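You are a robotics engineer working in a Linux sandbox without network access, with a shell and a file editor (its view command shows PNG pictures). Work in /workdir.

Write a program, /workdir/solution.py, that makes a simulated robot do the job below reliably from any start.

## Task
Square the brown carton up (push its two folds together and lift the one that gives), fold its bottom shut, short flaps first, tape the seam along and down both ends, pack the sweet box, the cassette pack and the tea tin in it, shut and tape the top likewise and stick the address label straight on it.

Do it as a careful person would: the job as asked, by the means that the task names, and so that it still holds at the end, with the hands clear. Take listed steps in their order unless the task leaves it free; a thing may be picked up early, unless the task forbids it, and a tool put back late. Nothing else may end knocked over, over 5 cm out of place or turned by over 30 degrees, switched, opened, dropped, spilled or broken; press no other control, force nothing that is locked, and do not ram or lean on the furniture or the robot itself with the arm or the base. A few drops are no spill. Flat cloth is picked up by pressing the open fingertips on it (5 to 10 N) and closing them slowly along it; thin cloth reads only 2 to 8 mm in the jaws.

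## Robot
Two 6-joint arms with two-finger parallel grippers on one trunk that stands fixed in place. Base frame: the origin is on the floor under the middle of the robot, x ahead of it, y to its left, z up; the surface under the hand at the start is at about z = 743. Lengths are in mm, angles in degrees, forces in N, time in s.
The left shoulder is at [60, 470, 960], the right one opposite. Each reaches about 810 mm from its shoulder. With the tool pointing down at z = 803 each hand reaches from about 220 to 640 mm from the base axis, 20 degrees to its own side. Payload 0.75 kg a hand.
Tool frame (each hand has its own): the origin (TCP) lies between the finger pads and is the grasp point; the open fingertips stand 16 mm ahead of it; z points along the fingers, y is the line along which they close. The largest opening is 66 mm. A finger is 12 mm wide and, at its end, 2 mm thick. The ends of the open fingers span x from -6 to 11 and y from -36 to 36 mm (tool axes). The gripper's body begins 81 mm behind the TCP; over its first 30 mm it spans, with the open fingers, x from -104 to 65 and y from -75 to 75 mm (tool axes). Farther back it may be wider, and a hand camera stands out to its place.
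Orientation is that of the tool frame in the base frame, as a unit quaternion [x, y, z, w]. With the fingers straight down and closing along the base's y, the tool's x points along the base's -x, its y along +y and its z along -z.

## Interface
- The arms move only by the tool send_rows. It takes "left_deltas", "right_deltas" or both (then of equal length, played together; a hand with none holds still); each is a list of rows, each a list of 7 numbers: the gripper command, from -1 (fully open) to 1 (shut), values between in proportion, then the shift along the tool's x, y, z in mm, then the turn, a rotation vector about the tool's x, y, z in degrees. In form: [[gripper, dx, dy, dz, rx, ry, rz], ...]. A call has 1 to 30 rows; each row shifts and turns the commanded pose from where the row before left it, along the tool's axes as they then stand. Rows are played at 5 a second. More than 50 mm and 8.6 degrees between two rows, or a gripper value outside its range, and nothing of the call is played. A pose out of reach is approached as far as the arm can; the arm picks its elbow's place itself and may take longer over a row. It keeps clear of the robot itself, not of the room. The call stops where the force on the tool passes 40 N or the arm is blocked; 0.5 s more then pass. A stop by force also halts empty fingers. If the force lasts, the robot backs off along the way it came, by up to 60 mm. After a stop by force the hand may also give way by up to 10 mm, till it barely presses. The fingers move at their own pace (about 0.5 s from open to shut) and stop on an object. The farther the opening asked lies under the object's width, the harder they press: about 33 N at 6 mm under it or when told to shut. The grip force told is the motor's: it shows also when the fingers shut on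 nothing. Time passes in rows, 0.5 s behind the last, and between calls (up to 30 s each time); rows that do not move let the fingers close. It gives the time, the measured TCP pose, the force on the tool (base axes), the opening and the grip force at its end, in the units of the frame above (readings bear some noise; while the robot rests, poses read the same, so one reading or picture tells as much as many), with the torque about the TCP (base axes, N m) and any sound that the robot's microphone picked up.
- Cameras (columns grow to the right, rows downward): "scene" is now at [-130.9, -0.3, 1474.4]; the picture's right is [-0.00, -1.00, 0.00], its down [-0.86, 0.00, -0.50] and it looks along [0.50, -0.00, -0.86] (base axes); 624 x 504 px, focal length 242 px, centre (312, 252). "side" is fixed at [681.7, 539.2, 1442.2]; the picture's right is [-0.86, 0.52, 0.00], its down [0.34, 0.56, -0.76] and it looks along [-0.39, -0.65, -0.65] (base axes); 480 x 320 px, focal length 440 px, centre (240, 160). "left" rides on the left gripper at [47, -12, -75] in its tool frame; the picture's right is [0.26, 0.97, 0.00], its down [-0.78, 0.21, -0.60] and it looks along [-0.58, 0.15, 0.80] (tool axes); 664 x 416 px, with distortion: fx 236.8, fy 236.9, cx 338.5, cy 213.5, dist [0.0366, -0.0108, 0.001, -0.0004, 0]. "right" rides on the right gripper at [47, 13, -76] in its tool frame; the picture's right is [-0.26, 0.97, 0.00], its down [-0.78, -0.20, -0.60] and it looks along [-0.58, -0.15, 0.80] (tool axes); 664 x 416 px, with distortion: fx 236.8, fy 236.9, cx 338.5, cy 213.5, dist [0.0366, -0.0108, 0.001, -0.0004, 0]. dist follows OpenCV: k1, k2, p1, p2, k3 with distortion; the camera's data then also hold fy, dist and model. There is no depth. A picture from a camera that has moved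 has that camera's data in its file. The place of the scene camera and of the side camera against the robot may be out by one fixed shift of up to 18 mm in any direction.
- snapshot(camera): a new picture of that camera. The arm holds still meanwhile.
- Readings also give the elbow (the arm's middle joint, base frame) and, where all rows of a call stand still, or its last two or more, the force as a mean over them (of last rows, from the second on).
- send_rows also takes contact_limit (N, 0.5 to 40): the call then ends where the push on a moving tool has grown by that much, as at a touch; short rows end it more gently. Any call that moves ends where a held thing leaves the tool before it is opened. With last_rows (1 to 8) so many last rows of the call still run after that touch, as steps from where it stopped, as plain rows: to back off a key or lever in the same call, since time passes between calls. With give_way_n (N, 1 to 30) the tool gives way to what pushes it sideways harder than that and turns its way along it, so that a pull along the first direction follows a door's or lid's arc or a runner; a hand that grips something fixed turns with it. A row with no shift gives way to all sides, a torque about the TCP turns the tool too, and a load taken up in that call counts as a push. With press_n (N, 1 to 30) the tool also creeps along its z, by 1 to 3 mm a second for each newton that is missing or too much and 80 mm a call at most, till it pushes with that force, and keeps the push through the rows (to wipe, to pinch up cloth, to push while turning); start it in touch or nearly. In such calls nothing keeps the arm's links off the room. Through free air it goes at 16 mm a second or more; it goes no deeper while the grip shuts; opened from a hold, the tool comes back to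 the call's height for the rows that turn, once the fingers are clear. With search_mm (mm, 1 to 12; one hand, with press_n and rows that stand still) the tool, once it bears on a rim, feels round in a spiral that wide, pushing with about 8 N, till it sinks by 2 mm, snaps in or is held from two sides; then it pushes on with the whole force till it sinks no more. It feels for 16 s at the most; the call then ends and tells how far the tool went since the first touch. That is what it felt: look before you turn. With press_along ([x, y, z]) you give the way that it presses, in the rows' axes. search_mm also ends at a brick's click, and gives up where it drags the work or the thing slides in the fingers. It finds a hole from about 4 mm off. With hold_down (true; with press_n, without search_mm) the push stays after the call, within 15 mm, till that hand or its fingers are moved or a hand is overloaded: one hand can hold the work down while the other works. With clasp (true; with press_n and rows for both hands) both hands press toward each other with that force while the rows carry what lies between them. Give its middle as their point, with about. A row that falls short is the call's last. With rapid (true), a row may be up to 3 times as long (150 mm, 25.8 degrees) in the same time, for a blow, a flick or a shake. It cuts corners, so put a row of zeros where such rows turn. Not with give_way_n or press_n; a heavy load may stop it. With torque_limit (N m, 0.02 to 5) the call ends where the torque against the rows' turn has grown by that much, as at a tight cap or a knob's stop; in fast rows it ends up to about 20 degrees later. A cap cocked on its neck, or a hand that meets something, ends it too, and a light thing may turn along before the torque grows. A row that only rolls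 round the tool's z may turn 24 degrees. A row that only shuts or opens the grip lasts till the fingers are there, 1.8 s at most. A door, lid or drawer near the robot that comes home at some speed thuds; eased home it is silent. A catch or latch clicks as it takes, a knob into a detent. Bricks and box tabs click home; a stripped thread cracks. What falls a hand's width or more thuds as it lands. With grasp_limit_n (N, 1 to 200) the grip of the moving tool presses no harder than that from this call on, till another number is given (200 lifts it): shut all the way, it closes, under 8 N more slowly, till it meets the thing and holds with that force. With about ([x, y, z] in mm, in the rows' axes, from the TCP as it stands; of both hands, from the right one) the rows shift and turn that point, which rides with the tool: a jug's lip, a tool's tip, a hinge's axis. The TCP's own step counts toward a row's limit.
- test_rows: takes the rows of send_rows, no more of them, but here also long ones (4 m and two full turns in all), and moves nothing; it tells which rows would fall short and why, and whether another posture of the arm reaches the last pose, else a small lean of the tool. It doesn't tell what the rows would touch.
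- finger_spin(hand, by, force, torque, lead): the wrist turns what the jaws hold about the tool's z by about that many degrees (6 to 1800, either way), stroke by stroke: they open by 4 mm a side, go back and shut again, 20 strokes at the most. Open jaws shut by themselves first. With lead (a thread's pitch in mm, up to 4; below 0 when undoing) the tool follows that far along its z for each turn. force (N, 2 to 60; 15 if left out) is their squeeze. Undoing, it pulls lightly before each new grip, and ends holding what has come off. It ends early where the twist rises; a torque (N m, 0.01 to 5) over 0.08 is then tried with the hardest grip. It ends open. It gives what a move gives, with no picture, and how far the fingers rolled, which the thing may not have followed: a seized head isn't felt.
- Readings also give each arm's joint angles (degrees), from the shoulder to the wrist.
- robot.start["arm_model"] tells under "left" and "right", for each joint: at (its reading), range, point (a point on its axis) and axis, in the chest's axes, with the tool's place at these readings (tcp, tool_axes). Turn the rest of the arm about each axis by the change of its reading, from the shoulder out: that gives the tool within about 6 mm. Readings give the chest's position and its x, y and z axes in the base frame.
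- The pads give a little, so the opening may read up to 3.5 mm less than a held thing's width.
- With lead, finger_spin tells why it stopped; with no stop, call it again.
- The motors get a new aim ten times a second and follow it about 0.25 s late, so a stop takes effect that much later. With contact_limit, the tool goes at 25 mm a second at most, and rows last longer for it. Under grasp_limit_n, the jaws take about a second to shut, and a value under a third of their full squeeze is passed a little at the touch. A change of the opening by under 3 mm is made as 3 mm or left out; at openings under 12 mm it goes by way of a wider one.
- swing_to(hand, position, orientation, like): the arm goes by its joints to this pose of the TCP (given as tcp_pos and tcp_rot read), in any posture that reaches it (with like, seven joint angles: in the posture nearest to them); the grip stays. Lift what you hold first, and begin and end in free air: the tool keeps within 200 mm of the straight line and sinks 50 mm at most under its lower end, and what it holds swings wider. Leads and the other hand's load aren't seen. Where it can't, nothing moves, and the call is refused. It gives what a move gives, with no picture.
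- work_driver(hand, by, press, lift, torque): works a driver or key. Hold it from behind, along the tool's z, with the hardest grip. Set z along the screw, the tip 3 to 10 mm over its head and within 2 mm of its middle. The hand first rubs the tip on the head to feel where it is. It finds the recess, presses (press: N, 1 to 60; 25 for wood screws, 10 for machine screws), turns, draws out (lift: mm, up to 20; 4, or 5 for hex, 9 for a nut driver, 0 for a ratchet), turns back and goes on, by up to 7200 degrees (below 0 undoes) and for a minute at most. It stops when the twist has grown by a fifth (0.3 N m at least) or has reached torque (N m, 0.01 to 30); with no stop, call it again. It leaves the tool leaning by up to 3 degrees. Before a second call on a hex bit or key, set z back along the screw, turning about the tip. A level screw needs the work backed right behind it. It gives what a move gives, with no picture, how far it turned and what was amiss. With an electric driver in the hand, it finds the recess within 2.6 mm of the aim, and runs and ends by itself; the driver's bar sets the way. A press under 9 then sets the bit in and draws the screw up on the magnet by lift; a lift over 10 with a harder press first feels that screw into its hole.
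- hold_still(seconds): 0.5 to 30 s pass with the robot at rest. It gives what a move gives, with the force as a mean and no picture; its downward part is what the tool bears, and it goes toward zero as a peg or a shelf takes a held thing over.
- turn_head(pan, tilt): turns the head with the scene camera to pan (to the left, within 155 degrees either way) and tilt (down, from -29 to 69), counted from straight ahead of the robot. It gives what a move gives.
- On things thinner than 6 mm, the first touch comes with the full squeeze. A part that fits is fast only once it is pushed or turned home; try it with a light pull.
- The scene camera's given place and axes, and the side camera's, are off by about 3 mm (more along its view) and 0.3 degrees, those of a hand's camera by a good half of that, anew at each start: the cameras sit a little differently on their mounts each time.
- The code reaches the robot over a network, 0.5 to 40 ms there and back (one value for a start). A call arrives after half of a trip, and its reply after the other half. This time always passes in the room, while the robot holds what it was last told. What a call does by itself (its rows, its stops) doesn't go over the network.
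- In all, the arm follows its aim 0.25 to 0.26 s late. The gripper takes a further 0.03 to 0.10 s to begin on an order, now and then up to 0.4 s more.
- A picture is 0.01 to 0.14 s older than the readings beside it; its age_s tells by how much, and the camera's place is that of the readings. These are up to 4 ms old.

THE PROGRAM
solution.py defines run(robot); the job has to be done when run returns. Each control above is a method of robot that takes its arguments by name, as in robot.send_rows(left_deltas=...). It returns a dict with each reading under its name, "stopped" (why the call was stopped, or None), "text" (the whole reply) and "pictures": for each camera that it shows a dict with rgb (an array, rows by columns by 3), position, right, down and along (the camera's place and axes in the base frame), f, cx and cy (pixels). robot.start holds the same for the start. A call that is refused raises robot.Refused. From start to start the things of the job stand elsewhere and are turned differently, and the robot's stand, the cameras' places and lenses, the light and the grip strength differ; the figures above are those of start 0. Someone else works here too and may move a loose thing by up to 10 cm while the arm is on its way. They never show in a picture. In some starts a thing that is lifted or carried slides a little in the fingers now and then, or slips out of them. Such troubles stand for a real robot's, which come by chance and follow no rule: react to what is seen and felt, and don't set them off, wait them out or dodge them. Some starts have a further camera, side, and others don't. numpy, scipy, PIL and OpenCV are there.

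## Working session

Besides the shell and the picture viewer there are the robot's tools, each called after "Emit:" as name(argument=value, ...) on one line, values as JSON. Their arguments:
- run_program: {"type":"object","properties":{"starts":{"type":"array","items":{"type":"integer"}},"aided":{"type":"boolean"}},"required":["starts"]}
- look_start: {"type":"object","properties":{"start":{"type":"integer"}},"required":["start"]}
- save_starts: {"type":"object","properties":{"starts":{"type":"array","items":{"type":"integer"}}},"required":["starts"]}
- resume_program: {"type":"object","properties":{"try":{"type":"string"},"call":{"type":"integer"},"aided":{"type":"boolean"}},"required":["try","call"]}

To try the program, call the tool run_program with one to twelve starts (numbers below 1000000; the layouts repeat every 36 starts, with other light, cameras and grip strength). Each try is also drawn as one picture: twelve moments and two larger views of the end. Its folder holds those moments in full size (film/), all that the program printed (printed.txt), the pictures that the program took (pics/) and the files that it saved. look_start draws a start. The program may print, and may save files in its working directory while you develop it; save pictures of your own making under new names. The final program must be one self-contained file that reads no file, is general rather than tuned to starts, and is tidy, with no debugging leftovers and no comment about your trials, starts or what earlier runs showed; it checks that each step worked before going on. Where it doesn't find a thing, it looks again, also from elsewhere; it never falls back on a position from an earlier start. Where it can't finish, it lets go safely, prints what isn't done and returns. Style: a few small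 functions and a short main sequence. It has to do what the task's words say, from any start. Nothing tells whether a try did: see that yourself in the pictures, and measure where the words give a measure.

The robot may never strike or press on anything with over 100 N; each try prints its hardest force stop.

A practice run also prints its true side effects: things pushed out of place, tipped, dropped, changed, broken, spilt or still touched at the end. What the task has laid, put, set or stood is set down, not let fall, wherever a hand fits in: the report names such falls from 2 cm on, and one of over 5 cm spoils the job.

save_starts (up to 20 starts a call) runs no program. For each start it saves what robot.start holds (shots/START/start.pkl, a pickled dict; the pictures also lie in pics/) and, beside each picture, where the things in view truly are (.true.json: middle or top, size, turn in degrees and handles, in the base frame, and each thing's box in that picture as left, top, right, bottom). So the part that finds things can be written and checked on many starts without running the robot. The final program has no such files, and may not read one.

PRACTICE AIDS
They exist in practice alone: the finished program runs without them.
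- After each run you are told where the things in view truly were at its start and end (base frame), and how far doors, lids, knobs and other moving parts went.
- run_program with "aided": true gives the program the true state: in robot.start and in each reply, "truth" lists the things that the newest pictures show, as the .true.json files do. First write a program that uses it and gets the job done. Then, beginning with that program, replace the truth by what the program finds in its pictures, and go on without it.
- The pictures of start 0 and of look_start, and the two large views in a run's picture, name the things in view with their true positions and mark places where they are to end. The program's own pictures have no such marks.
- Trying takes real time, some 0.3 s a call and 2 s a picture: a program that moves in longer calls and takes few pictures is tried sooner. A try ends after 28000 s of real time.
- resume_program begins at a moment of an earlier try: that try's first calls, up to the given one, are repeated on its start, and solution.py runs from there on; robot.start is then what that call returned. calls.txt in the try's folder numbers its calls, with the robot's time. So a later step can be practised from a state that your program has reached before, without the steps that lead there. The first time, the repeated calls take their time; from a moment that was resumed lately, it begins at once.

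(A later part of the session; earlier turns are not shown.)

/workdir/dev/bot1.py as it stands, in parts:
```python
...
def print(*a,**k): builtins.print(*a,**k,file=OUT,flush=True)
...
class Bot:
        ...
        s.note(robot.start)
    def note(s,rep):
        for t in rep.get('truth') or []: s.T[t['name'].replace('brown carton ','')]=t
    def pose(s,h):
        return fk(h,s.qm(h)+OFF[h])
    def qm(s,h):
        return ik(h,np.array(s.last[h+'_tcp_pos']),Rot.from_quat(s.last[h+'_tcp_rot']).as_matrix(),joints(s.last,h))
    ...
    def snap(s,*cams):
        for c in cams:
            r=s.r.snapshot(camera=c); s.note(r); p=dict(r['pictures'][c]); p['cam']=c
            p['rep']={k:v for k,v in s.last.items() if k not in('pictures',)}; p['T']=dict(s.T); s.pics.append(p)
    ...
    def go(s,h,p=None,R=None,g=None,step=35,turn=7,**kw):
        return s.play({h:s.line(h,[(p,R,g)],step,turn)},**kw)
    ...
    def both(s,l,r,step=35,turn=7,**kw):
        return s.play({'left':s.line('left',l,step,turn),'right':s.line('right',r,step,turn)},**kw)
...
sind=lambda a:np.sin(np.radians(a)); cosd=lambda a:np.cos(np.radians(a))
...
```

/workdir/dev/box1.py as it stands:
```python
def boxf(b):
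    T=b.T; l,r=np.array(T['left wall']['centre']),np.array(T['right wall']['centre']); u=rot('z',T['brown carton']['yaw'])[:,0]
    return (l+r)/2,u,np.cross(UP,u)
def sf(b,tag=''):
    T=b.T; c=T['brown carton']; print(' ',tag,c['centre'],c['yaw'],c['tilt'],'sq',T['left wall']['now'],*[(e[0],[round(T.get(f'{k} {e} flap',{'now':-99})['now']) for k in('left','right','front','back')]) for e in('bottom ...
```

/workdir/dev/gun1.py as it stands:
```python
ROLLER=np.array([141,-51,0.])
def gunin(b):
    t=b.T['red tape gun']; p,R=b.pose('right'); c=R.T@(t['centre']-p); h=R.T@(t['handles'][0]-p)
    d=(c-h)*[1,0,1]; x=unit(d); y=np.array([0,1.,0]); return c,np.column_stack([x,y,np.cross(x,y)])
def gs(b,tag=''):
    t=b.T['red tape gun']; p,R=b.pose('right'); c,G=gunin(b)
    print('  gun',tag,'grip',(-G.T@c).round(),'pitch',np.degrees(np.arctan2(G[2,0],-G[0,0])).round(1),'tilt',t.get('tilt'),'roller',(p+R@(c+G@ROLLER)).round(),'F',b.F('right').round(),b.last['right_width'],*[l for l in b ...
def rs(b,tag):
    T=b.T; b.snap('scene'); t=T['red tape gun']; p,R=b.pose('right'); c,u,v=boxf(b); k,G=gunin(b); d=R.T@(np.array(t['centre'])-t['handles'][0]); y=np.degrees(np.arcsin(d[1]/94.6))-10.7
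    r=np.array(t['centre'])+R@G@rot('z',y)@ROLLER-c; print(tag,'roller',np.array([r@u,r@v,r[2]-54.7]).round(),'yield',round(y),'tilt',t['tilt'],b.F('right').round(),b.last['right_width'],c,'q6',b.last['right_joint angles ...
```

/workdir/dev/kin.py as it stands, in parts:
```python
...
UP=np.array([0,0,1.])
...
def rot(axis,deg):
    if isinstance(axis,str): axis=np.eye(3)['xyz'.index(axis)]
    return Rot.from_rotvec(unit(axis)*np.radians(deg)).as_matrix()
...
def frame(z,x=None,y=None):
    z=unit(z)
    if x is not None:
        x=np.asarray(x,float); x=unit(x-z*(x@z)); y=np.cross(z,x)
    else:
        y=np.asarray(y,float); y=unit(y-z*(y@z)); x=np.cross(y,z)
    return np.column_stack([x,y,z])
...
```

View /workdir/v/a.png

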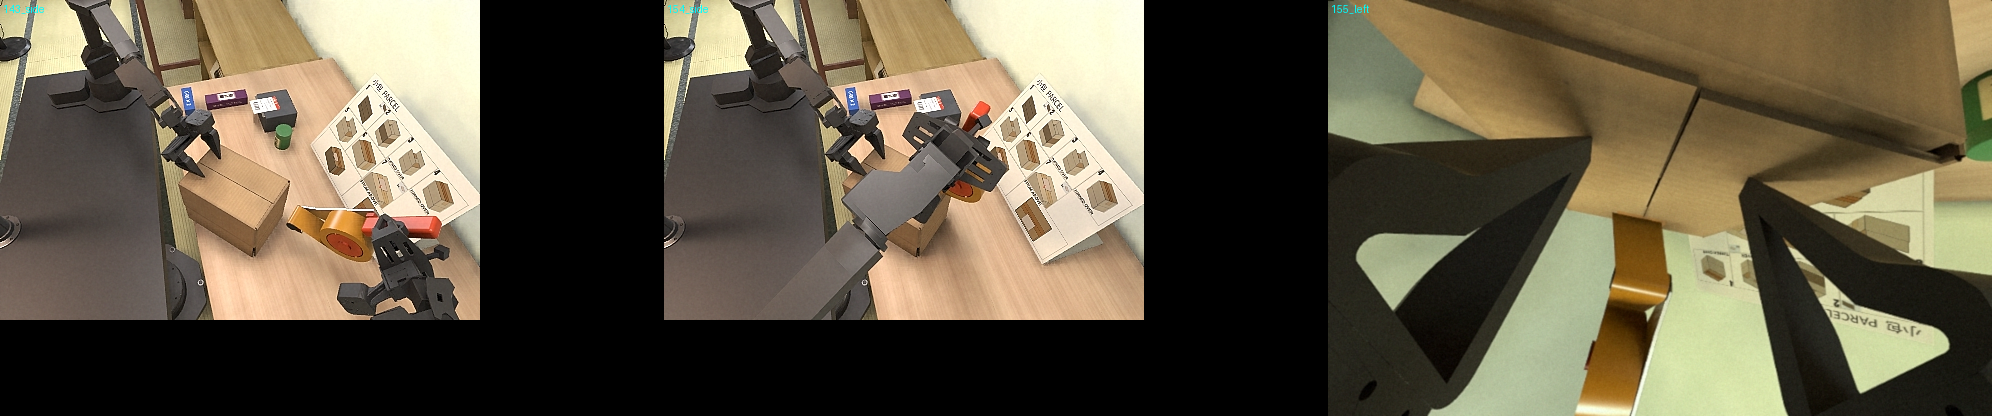

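```bash
cd /workdir
tail -1 runs/037_start11/calls.txt; cat > dev/e_2.py <<'E'
def main(b):
    b.quiet=True
    b.snap('scene','side'); T=b.T
    c,u,v=boxf(b); IN=gunin(b)
    def at(s,z,beta):
        k,G=IN; Q=frame(-v,x=-UP*cosd(beta)+u*sind(beta)); R=Q@G.T
        return c+u*s+UP*(54.7+z)-R@(k+G@ROLLER),R
    b.go('right',*at(20,50,-25),step=10,learn=True); rs(b,'air'); b.snap('side','left')
    b.go('right',*at(0,12,-25),step=5); b.push['right']=-UP*5; b.go('right',*at(0,12,-25)); rs(b,'on'); b.snap('left'); b.push['right']=UP*0
    b.go('right',*at(-10,25,-30),step=6); rs(b,'off')
    for be in(-40,-50): b.go('right',*at(-10,45,be),step=6); rs(b,be); b.snap('side')
    b.go('right',*at(-10,80,-50),step=6); rs(b,'up'); b.snap('side')
    b.go('right',*at(100,120,-50),step=15); rs(b,'back'); b.snap('side','left'); print([(k,t) for k,t in T.items() if 'tape' in k])
E
./mk dev/box1.py dev/gun1.py dev/e_2.py
```

```text
124 165.7 s snapshot
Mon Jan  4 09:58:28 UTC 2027
```

Emit:
resume_program(try="037_start11", call=124, aided=true)

```text
start 11: the program ran to its end; ended at 179 s after 25 calls; force stops 0; side effects: carton back bottom is still touched; carton front bottom is still touched; pc gun is still touched; picture: runs/038_start11/film.png
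truly, at the start (base frame, mm): brown carton middle [380.0, 9.0, 745.0], turned -91.0 degrees; sweet box middle [442.0, 231.0, 761.0], turned -141.0 degrees; brown carton inside top [333.0, 9.0, 821.0], turned -91.0 degrees; cassette pack middle [306.0, 297.0, 778.0], turned -71.0 degrees; tea tin middle [585.0, 190.0, 778.0], turned 13.0 degrees; address label middle [552.0, 307.0, 818.0], turned -89.0 degrees; brown carton front bottom flap middle [289.0, 10.0, 745.0], turned to 0.0 degrees (shut 90.0, open 0.0); label feeder middle [590.0, 308.0, 780.0], turned -89.0 degrees; brown carton left bottom flap middle [293.0, 45.0, 751.0], turned to 0.0 degrees (shut 90.0, open 0.0); brown carton back bottom flap middle [287.0, -140.0, 754.0], turned to 0.0 degrees (shut 90.0, open 0.0); brown carton left wall middle [381.0, 44.0, 751.0], turned to 2.0 degrees (shut 90.0, open 0.0); brown carton back wall middle [378.0, -141.0, 754.0], turned to 178.0 degrees (shut 90.0, open 0.0); brown carton left top flap middle [468.0, 43.0, 751.0], turned to 0.0 degrees (shut 90.0, open 0.0); brown carton front top flap middle [472.0, 8.0, 745.0], turned to 0.0 degrees (shut 90.0, open 0.0); brown carton back top flap middle [470.0, -142.0, 754.0], turned to 0.0 degrees (shut 90.0, open 0.0)
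truly, at the end (base frame, mm): brown carton middle [321.0, -88.0, 872.0], turned -46.0 degrees; sweet box middle [440.0, 418.0, 761.0], turned -180.0 degrees; brown carton inside top [376.0, -35.0, 919.0], turned -46.0 degrees; cassette pack middle [304.0, 401.0, 778.0], turned -90.0 degrees; tea tin middle [585.0, 190.0, 778.0], turned 13.0 degrees; address label middle [552.0, 307.0, 818.0], turned -89.0 degrees; brown carton left bottom flap middle [325.0, 16.0, 921.0], turned to 90.1 degrees (shut 90.0, open 0.0); brown carton left wall middle [298.0, 44.0, 872.0], turned to 88.7 degrees (shut 90.0, open 0.0); brown carton front bottom flap middle [348.0, -62.0, 925.0], turned to 90.3 degrees (shut 90.0, open 0.0); brown carton back bottom flap middle [405.0, -10.0, 925.0], turned to 90.3 degrees (shut 90.0, open 0.0); red tape gun middle [548.0, -213.0, 1096.0], turned 134.0 degrees; brown carton back wall middle [433.0, 17.0, 872.0], turned to 91.3 degrees (shut 90.0, open 0.0); brown carton right bottom flap middle [429.0, -88.0, 921.0], turned to 90.2 degrees (shut 90.0, open 0.0); brown carton left top flap middle [299.0, 44.0, 784.0], turned to -0.0 degrees (shut 90.0, open 0.0); brown carton front top flap middle [321.0, -88.0, 781.0], turned to 0.8 degrees (shut 90.0, open 0.0); brown carton right wall middle [455.0, -115.0, 872.0], turned to 88.7 degrees (shut 90.0, open 0.0)
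truly, parts that move: brown carton front bottom flap turns from 90 (shut) to 0 (open) degrees: 0 at the start, 0 to 90.3 on the way, 90.3 at the end; brown carton left bottom flap turns from 90 (shut) to 0 (open) degrees: 0 at the start, 0 to 90.1 on the way, 90.1 at the end; brown carton back bottom flap turns from 90 (shut) to 0 (open) degrees: 0 at the start, 0 to 90.3 on the way, 90.3 at the end; brown carton left wall turns from 90 (shut) to 0 (open) degrees: 2 at the start, 2 to 88.7 on the way, 88.7 at the end; brown carton back wall turns from 90 (shut) to 0 (open) degrees: 178 at the start, 91.3 to 178 on the way, 91.3 at the end; brown carton left top flap turns from 90 (shut) to 0 (open) degrees: 0 at the start, 0 to 0 on the way, -0 at the end; brown carton front top flap turns from 90 (shut) to 0 (open) degrees: 0 at the start, 0 to 0.9 on the way, 0.8 at the end; brown carton back top flap turns from 90 (shut) to 0 (open) degrees: 0 at the start, 0 to 0 on the way, 0 at the end
```

```bash
cd /workdir; SKIP=scene ./last 3 1 2 9
```

```text
runs/038_start11
air roller [21. 1. 50.] yield -2 tilt 89 [-1. 1. -2.] 21.8 [376.5 -36. 872. ] q6 165.8 []
on roller [-4. -1. 13.] yield -2 tilt 89 [4. 2. 1.] 21.8 [376.5 -36. 872. ] q6 164.1 [heard: snap, rip]
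off roller [-12. -2. 27.] yield -2 tilt 90 [-6. -3. -7.] 21.8 [376.5 -35.5 872. ] q6 161.2 []
-40 roller [-7. 0. 45.] yield -1 tilt 90 [-5. -2. -5.] 21.8 [376.5 -35.5 872. ] q6 155.7 []
-50 roller [-8. -0. 46.] yield -1 tilt 90 [ 0. 1. -2.] 21.8 [376.5 -35.5 872. ] q6 148.4 []
up roller [-6. -1. 75.] yield -1 tilt 89 [ 1. 0. -8.] 21.8 [376.5 -35.5 872. ] q6 154.6 []
back roller [105. 0. 120.] yield -1 tilt 90 [-8. -2. -7.] 21.8 [376.5 -35.5 872. ] q6 162.4 [heard: snap]
[(red tape gun, {name: red tape gun, centre: [548.0, -213.0, 1096.0], size: [307.0, 125.0, 58.0], yaw: 134.0, tilt: 90, foot_top_z: [950.0, 1242.0], handles: [[591.0, -257.0, 1169.0]]})]
(1992, 1248)
```

View /workdir/v/a.png

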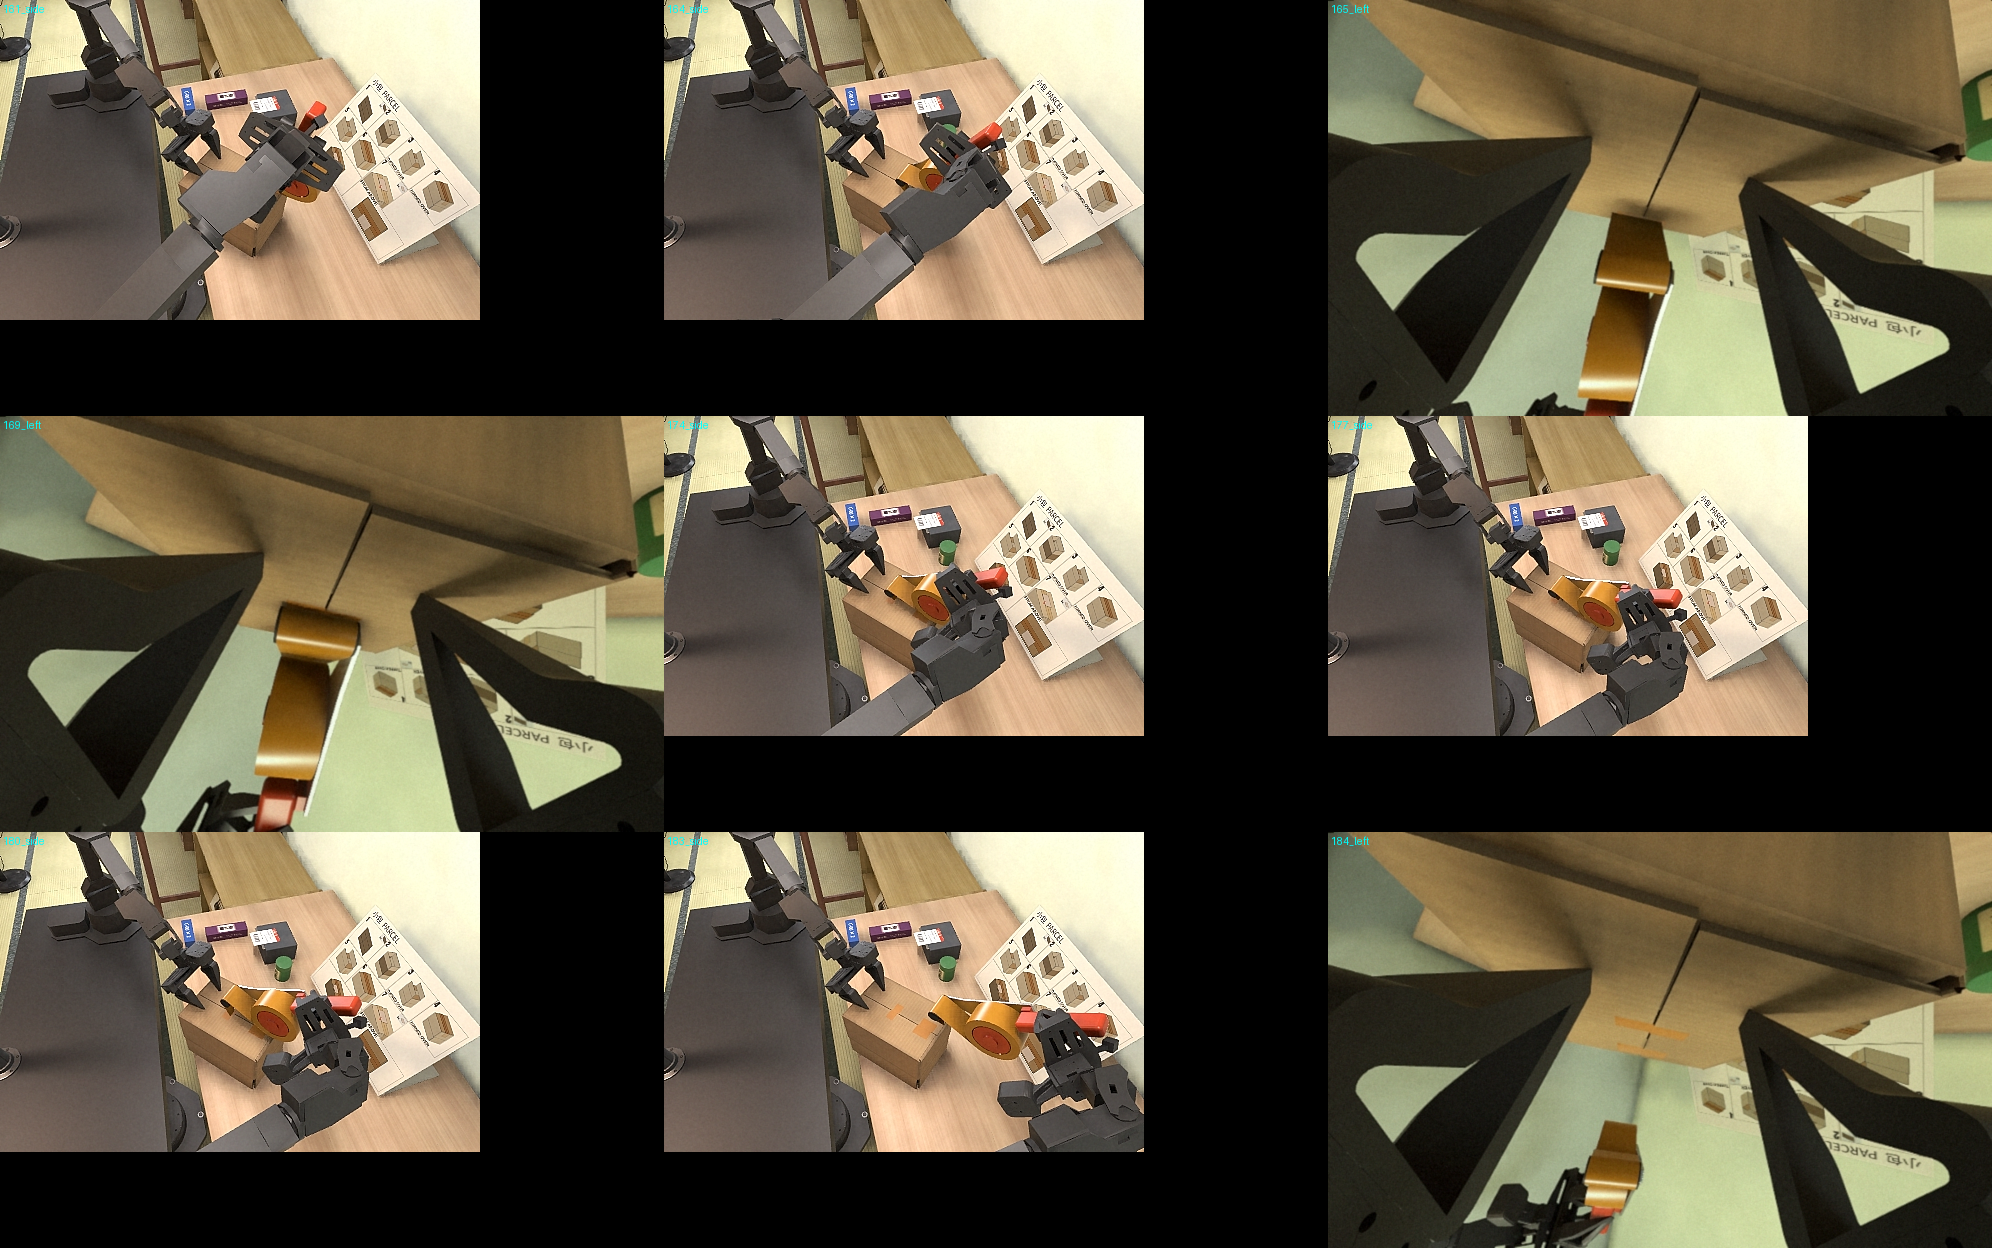

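```bash
cd /workdir
python3 - <<'E'
s=open('dev/bot1.py').read()
s=s.replace("    def note(s,rep):\n","    def note(s,rep):\n        for l in rep['text'].split('\\n'):\n            if 'heard' in l or 'out of reach' in l or 'clear' in l: print('   !',l[:140])\n")
open('dev/bot1.py','w').write(s)
s=open('dev/gun1.py').read()
s=s[:s.index(",c,'q6'")]+")\n"
open('dev/gun1.py','w').write(s)
E
cat > dev/e_2.py <<'E'
def main(b):
    b.quiet=True
    b.snap('scene','side'); T=b.T
    c,u,v=boxf(b); IN=gunin(b)
    def at(s,z,beta):
        k,G=IN; Q=frame(-v,x=-UP*cosd(beta)+u*sind(beta)); R=Q@G.T
        return c+u*s+UP*(54.7+z)-R@(k+G@ROLLER),R
    for be in(-45,-70,-95):
        b.go('right',*at(140,-15,be),step=15,learn=True); rs(b,be)
        for s in(122,114,106): b.go('right',*at(s,-15,be),step=4); rs(b,s)
        b.go('right',*at(106,-3,be),step=4); rs(b,'up'); b.go('right',*at(160,0,be),step=10); b.snap('side')
E
./mk dev/box1.py dev/gun1.py dev/e_2.py
```

```text
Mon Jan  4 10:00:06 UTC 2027
```

Emit:
resume_program(try="036_start11", call=101, aided=true)

```text
start 11: the program ran to its end; ended at 173 s after 38 calls; force stops 0; side effects: carton back bottom is still touched; carton front bottom is still touched; pc gun is still touched; picture: runs/039_start11/film.png
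truly, at the start (base frame, mm): brown carton middle [380.0, 9.0, 745.0], turned -91.0 degrees; sweet box middle [442.0, 231.0, 761.0], turned -141.0 degrees; brown carton inside top [333.0, 9.0, 821.0], turned -91.0 degrees; cassette pack middle [306.0, 297.0, 778.0], turned -71.0 degrees; tea tin middle [585.0, 190.0, 778.0], turned 13.0 degrees; address label middle [552.0, 307.0, 818.0], turned -89.0 degrees; brown carton front bottom flap middle [289.0, 10.0, 745.0], turned to 0.0 degrees (shut 90.0, open 0.0); label feeder middle [590.0, 308.0, 780.0], turned -89.0 degrees; brown carton left bottom flap middle [293.0, 45.0, 751.0], turned to 0.0 degrees (shut 90.0, open 0.0); brown carton back bottom flap middle [287.0, -140.0, 754.0], turned to 0.0 degrees (shut 90.0, open 0.0); brown carton left wall middle [381.0, 44.0, 751.0], turned to 2.0 degrees (shut 90.0, open 0.0); brown carton back wall middle [378.0, -141.0, 754.0], turned to 178.0 degrees (shut 90.0, open 0.0); brown carton left top flap middle [468.0, 43.0, 751.0], turned to 0.0 degrees (shut 90.0, open 0.0); brown carton front top flap middle [472.0, 8.0, 745.0], turned to 0.0 degrees (shut 90.0, open 0.0); brown carton back top flap middle [470.0, -142.0, 754.0], turned to 0.0 degrees (shut 90.0, open 0.0)
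truly, at the end (base frame, mm): brown carton middle [321.0, -88.0, 872.0], turned -46.0 degrees; sweet box middle [440.0, 418.0, 761.0], turned -180.0 degrees; brown carton inside top [375.0, -35.0, 919.0], turned -46.0 degrees; cassette pack middle [304.0, 401.0, 778.0], turned -90.0 degrees; tea tin middle [585.0, 190.0, 778.0], turned 13.0 degrees; address label middle [552.0, 307.0, 818.0], turned -89.0 degrees; brown carton left bottom flap middle [325.0, 16.0, 921.0], turned to 90.1 degrees (shut 90.0, open 0.0); brown carton left wall middle [298.0, 44.0, 872.0], turned to 88.7 degrees (shut 90.0, open 0.0); brown carton front bottom flap middle [348.0, -62.0, 925.0], turned to 90.3 degrees (shut 90.0, open 0.0); brown carton back bottom flap middle [405.0, -10.0, 925.0], turned to 90.3 degrees (shut 90.0, open 0.0); red tape gun middle [583.0, -252.0, 864.0], turned 136.0 degrees; brown carton back wall middle [433.0, 17.0, 872.0], turned to 91.3 degrees (shut 90.0, open 0.0); brown carton right bottom flap middle [429.0, -88.0, 921.0], turned to 90.1 degrees (shut 90.0, open 0.0); brown carton left top flap middle [298.0, 44.0, 784.0], turned to -0.0 degrees (shut 90.0, open 0.0); brown carton front top flap middle [321.0, -88.0, 781.0], turned to 0.9 degrees (shut 90.0, open 0.0); brown carton right wall middle [455.0, -116.0, 872.0], turned to 88.7 degrees (shut 90.0, open 0.0)
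truly, parts that move: brown carton front bottom flap turns from 90 (shut) to 0 (open) degrees: 0 at the start, 0 to 90.3 on the way, 90.3 at the end; brown carton left bottom flap turns from 90 (shut) to 0 (open) degrees: 0 at the start, 0 to 90.1 on the way, 90.1 at the end; brown carton back bottom flap turns from 90 (shut) to 0 (open) degrees: 0 at the start, 0 to 90.3 on the way, 90.3 at the end; brown carton left wall turns from 90 (shut) to 0 (open) degrees: 2 at the start, 2 to 88.7 on the way, 88.7 at the end; brown carton back wall turns from 90 (shut) to 0 (open) degrees: 178 at the start, 91.3 to 178 on the way, 91.3 at the end; brown carton left top flap turns from 90 (shut) to 0 (open) degrees: 0 at the start, 0 to 0 on the way, -0 at the end; brown carton front top flap turns from 90 (shut) to 0 (open) degrees: 0 at the start, 0 to 0.9 on the way, 0.9 at the end; brown carton back top flap turns from 90 (shut) to 0 (open) degrees: 0 at the start, 0 to 0 on the way, 0 at the end
```

```bash
cd /workdir; SKIP=scene ./last 3 1 3 9
```

```text
runs/039_start11
-45 roller [139. 1. -8.] yield -1 tilt 91 [-0. 0. -7.] 21.8
122 roller [126. 3. -14.] yield 0 tilt 91 [ 8. -1. -5.] 21.8
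114 roller [126. 3. -18.] yield 1 tilt 91 [ 9. -2. -5.] 22.0
106 roller [125. 3. -27.] yield 4 tilt 91 [10. -2. -4.] 22.5
up roller [125. 3. -18.] yield 4 tilt 91 [ 3. -2. -8.] 22.8
-70 roller [141. 3. -20.] yield 3 tilt 91 [-7. -0. -4.] 22.5
122 roller [127. 2. -34.] yield 4 tilt 90 [ 8. -1. -7.] 22.5
114 roller [126. 4. -32.] yield 3 tilt 90 [ 9. -3. -6.] 22.5
 ! heard: rip
106 roller [126. 4. -34.] yield 4 tilt 91 [13. -5. -5.] 22.8
up roller [126. 4. -33.] yield 6 tilt 91 [ 3. -3. -7.] 23.5
-95 roller [137. -1. -35.] yield 6 tilt 92 [-8. 1. -1.] 23.7
 ! heard: rip
122 roller [126. 2. -41.] yield 7 tilt 91 [ 11. -4. -10.] 23.7
 ! heard: rip
114 roller [126. 1. -38.] yield 6 tilt 92 [ 13. -5. -10.] 23.5
 ! heard: rip
106 roller [127. 0. -14.] yield 0 tilt 90 [ 12. -5. -10.] 22.1
up roller [123. -2. 2.] yield -1 tilt 90 [10. -2. -7.] 21.8
(1440, 320)
```

View /workdir/v/a.png

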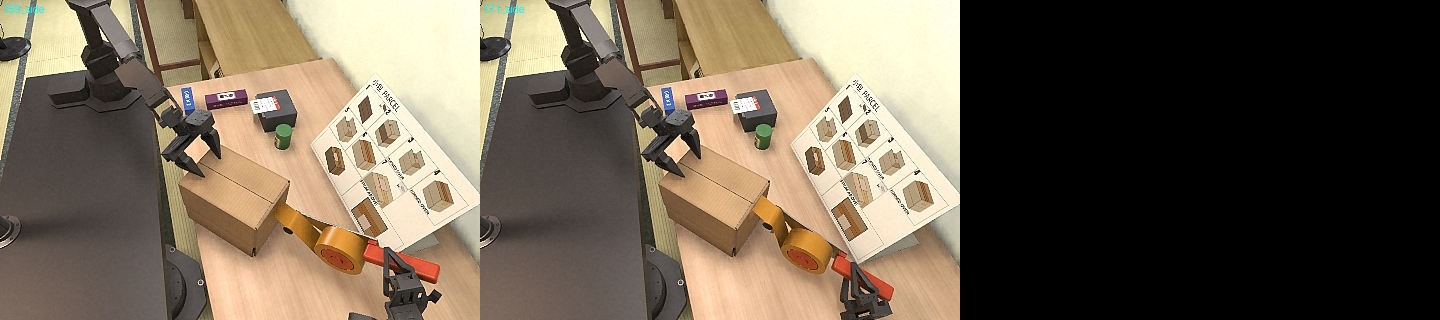

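```bash
cd /workdir
cat > dev/e_2.py <<'E'
def main(b):
    b.quiet=True
    b.snap('scene','side'); T=b.T
    c,u,v=boxf(b); IN=gunin(b)
    def at(s,z,beta,y=0):
        k,G=IN; Q=frame(-v,x=-UP*cosd(beta)+u*sind(beta)); R=Q@G.T
        return c+u*s+UP*(54.7+z)-R@(k+G@ROLLER),rot(v,y)@R
    b.go('right',*at(135,-45,-5),step=15,learn=True); rs(b,'')
    for y in(0,4,8,12,16,20,25,30): b.go('right',*at(126,-45,-5,y),step=4,turn=2); rs(b,y); print('     ',np.array(b.last['right_torque'])@v)
    b.snap('side','right')
    b.go('right',*at(126,-15,-5,30),step=4); rs(b,'up'); b.go('right',*at(150,-15,-5),step=10); rs(b,'off')
E
./mk dev/box1.py dev/gun1.py dev/e_2.py
```

```text
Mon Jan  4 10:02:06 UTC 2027
```

Emit:
resume_program(try="036_start11", call=101, aided=true)

```text
start 11: the program ran to its end; ended at 163 s after 26 calls; force stops 0; side effects: carton back bottom is still touched; carton front bottom is still touched; pc gun is still touched; picture: runs/040_start11/film.png
truly, at the start (base frame, mm): brown carton middle [380.0, 9.0, 745.0], turned -91.0 degrees; sweet box middle [442.0, 231.0, 761.0], turned -141.0 degrees; brown carton inside top [333.0, 9.0, 821.0], turned -91.0 degrees; cassette pack middle [306.0, 297.0, 778.0], turned -71.0 degrees; tea tin middle [585.0, 190.0, 778.0], turned 13.0 degrees; address label middle [552.0, 307.0, 818.0], turned -89.0 degrees; brown carton front bottom flap middle [289.0, 10.0, 745.0], turned to 0.0 degrees (shut 90.0, open 0.0); label feeder middle [590.0, 308.0, 780.0], turned -89.0 degrees; brown carton left bottom flap middle [293.0, 45.0, 751.0], turned to 0.0 degrees (shut 90.0, open 0.0); brown carton back bottom flap middle [287.0, -140.0, 754.0], turned to 0.0 degrees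 (shut 90.0, open 0.0); brown carton left wall middle [381.0, 44.0, 751.0], turned to 2.0 degrees (shut 90.0, open 0.0); brown carton back wall middle [378.0, -141.0, 754.0], turned to 178.0 degrees (shut 90.0, open 0.0); brown carton left top flap middle [468.0, 43.0, 751.0], turned to 0.0 degrees (shut 90.0, open 0.0); brown carton front top flap middle [472.0, 8.0, 745.0], turned to 0.0 degrees (shut 90.0, open 0.0); brown carton back top flap middle [470.0, -142.0, 754.0], turned to 0.0 degrees (shut 90.0, open 0.0)
truly, at the end (base frame, mm): brown carton middle [321.0, -89.0, 872.0], turned -46.0 degrees; sweet box middle [440.0, 418.0, 761.0], turned -180.0 degrees; brown carton inside top [375.0, -35.0, 919.0], turned -46.0 degrees; cassette pack middle [304.0, 401.0, 778.0], turned -90.0 degrees; tea tin middle [585.0, 190.0, 778.0], turned 13.0 degrees; address label middle [552.0, 307.0, 818.0], turned -89.0 degrees; brown carton left bottom flap middle [325.0, 16.0, 921.0], turned to 90.1 degrees (shut 90.0, open 0.0); brown carton left wall middle [298.0, 44.0, 872.0], turned to 88.7 degrees (shut 90.0, open 0.0); brown carton front bottom flap middle [348.0, -62.0, 925.0], turned to 90.3 degrees (shut 90.0, open 0.0); brown carton back bottom flap middle [405.0, -10.0, 925.0], turned to 90.3 degrees (shut 90.0, open 0.0); red tape gun middle [525.0, -185.0, 1037.0], turned 92.0 degrees; brown carton back wall middle [433.0, 17.0, 872.0], turned to 91.3 degrees (shut 90.0, open 0.0); brown carton right bottom flap middle [429.0, -88.0, 921.0], turned to 90.1 degrees (shut 90.0, open 0.0); brown carton left top flap middle [298.0, 44.0, 784.0], turned to -0.0 degrees (shut 90.0, open 0.0); brown carton front top flap middle [321.0, -88.0, 781.0], turned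 to 0.9 degrees (shut 90.0, open 0.0); brown carton right wall middle [455.0, -116.0, 872.0], turned to 88.7 degrees (shut 90.0, open 0.0)
truly, parts that move: brown carton front bottom flap turns from 90 (shut) to 0 (open) degrees: 0 at the start, 0 to 90.3 on the way, 90.3 at the end; brown carton left bottom flap turns from 90 (shut) to 0 (open) degrees: 0 at the start, 0 to 90.1 on the way, 90.1 at the end; brown carton back bottom flap turns from 90 (shut) to 0 (open) degrees: 0 at the start, 0 to 90.3 on the way, 90.3 at the end; brown carton left wall turns from 90 (shut) to 0 (open) degrees: 2 at the start, 2 to 88.7 on the way, 88.7 at the end; brown carton back wall turns from 90 (shut) to 0 (open) degrees: 178 at the start, 91.3 to 178 on the way, 91.3 at the end; brown carton left top flap turns from 90 (shut) to 0 (open) degrees: 0 at the start, 0 to 0 on the way, -0 at the end; brown carton front top flap turns from 90 (shut) to 0 (open) degrees: 0 at the start, 0 to 0.9 on the way, 0.9 at the end; brown carton back top flap turns from 90 (shut) to 0 (open) degrees: 0 at the start, 0 to 0 on the way, 0 at the end
```

```bash
cd /workdir; SKIP=scene ./last 3 1 2 9
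```

```text
runs/040_start11
 roller [129. 2. -38.] yield -1 tilt 90 [ 5. 3. -3.] 21.8
0 roller [126. 1. -46.] yield -1 tilt 90 [ 7. 3. -3.] 21.8
 -0.09400780264161772
4 roller [124. 2. -40.] yield 0 tilt 91 [-4. -4. -7.] 22.0
 -0.5221920659999438
8 roller [124. 6. -38.] yield 3 tilt 92 [-2. -3. -5.] 22.7
 -0.6367928054565349
12 roller [124. 8. -38.] yield 7 tilt 92 [-3. -4. -6.] 23.8
 -0.7536506569405819
 ! heard: rip
16 roller [126. 7. -37.] yield 10 tilt 92 [-1. -3. -4.] 24.9
 -0.8536177860916033
20 roller [127. 1. -37.] yield 13 tilt 90 [-2. -5. -6.] 26.2
 -1.0225571236909314
25 roller [126. -5. -37.] yield 17 tilt 89 [-1. -5. -5.] 28.0
 -1.093257032230814
30 roller [125. -4. -35.] yield 20 tilt 89 [ 0. -5. -4.] 29.8
 -1.4050770727026864
up roller [125. -10. -14.] yield 20 tilt 88 [ 5. -4. -7.] 30.0
off roller [145. 15. -24.] yield -1 tilt 95 [ 7. 4. -3.] 21.8
(1992, 416)
```

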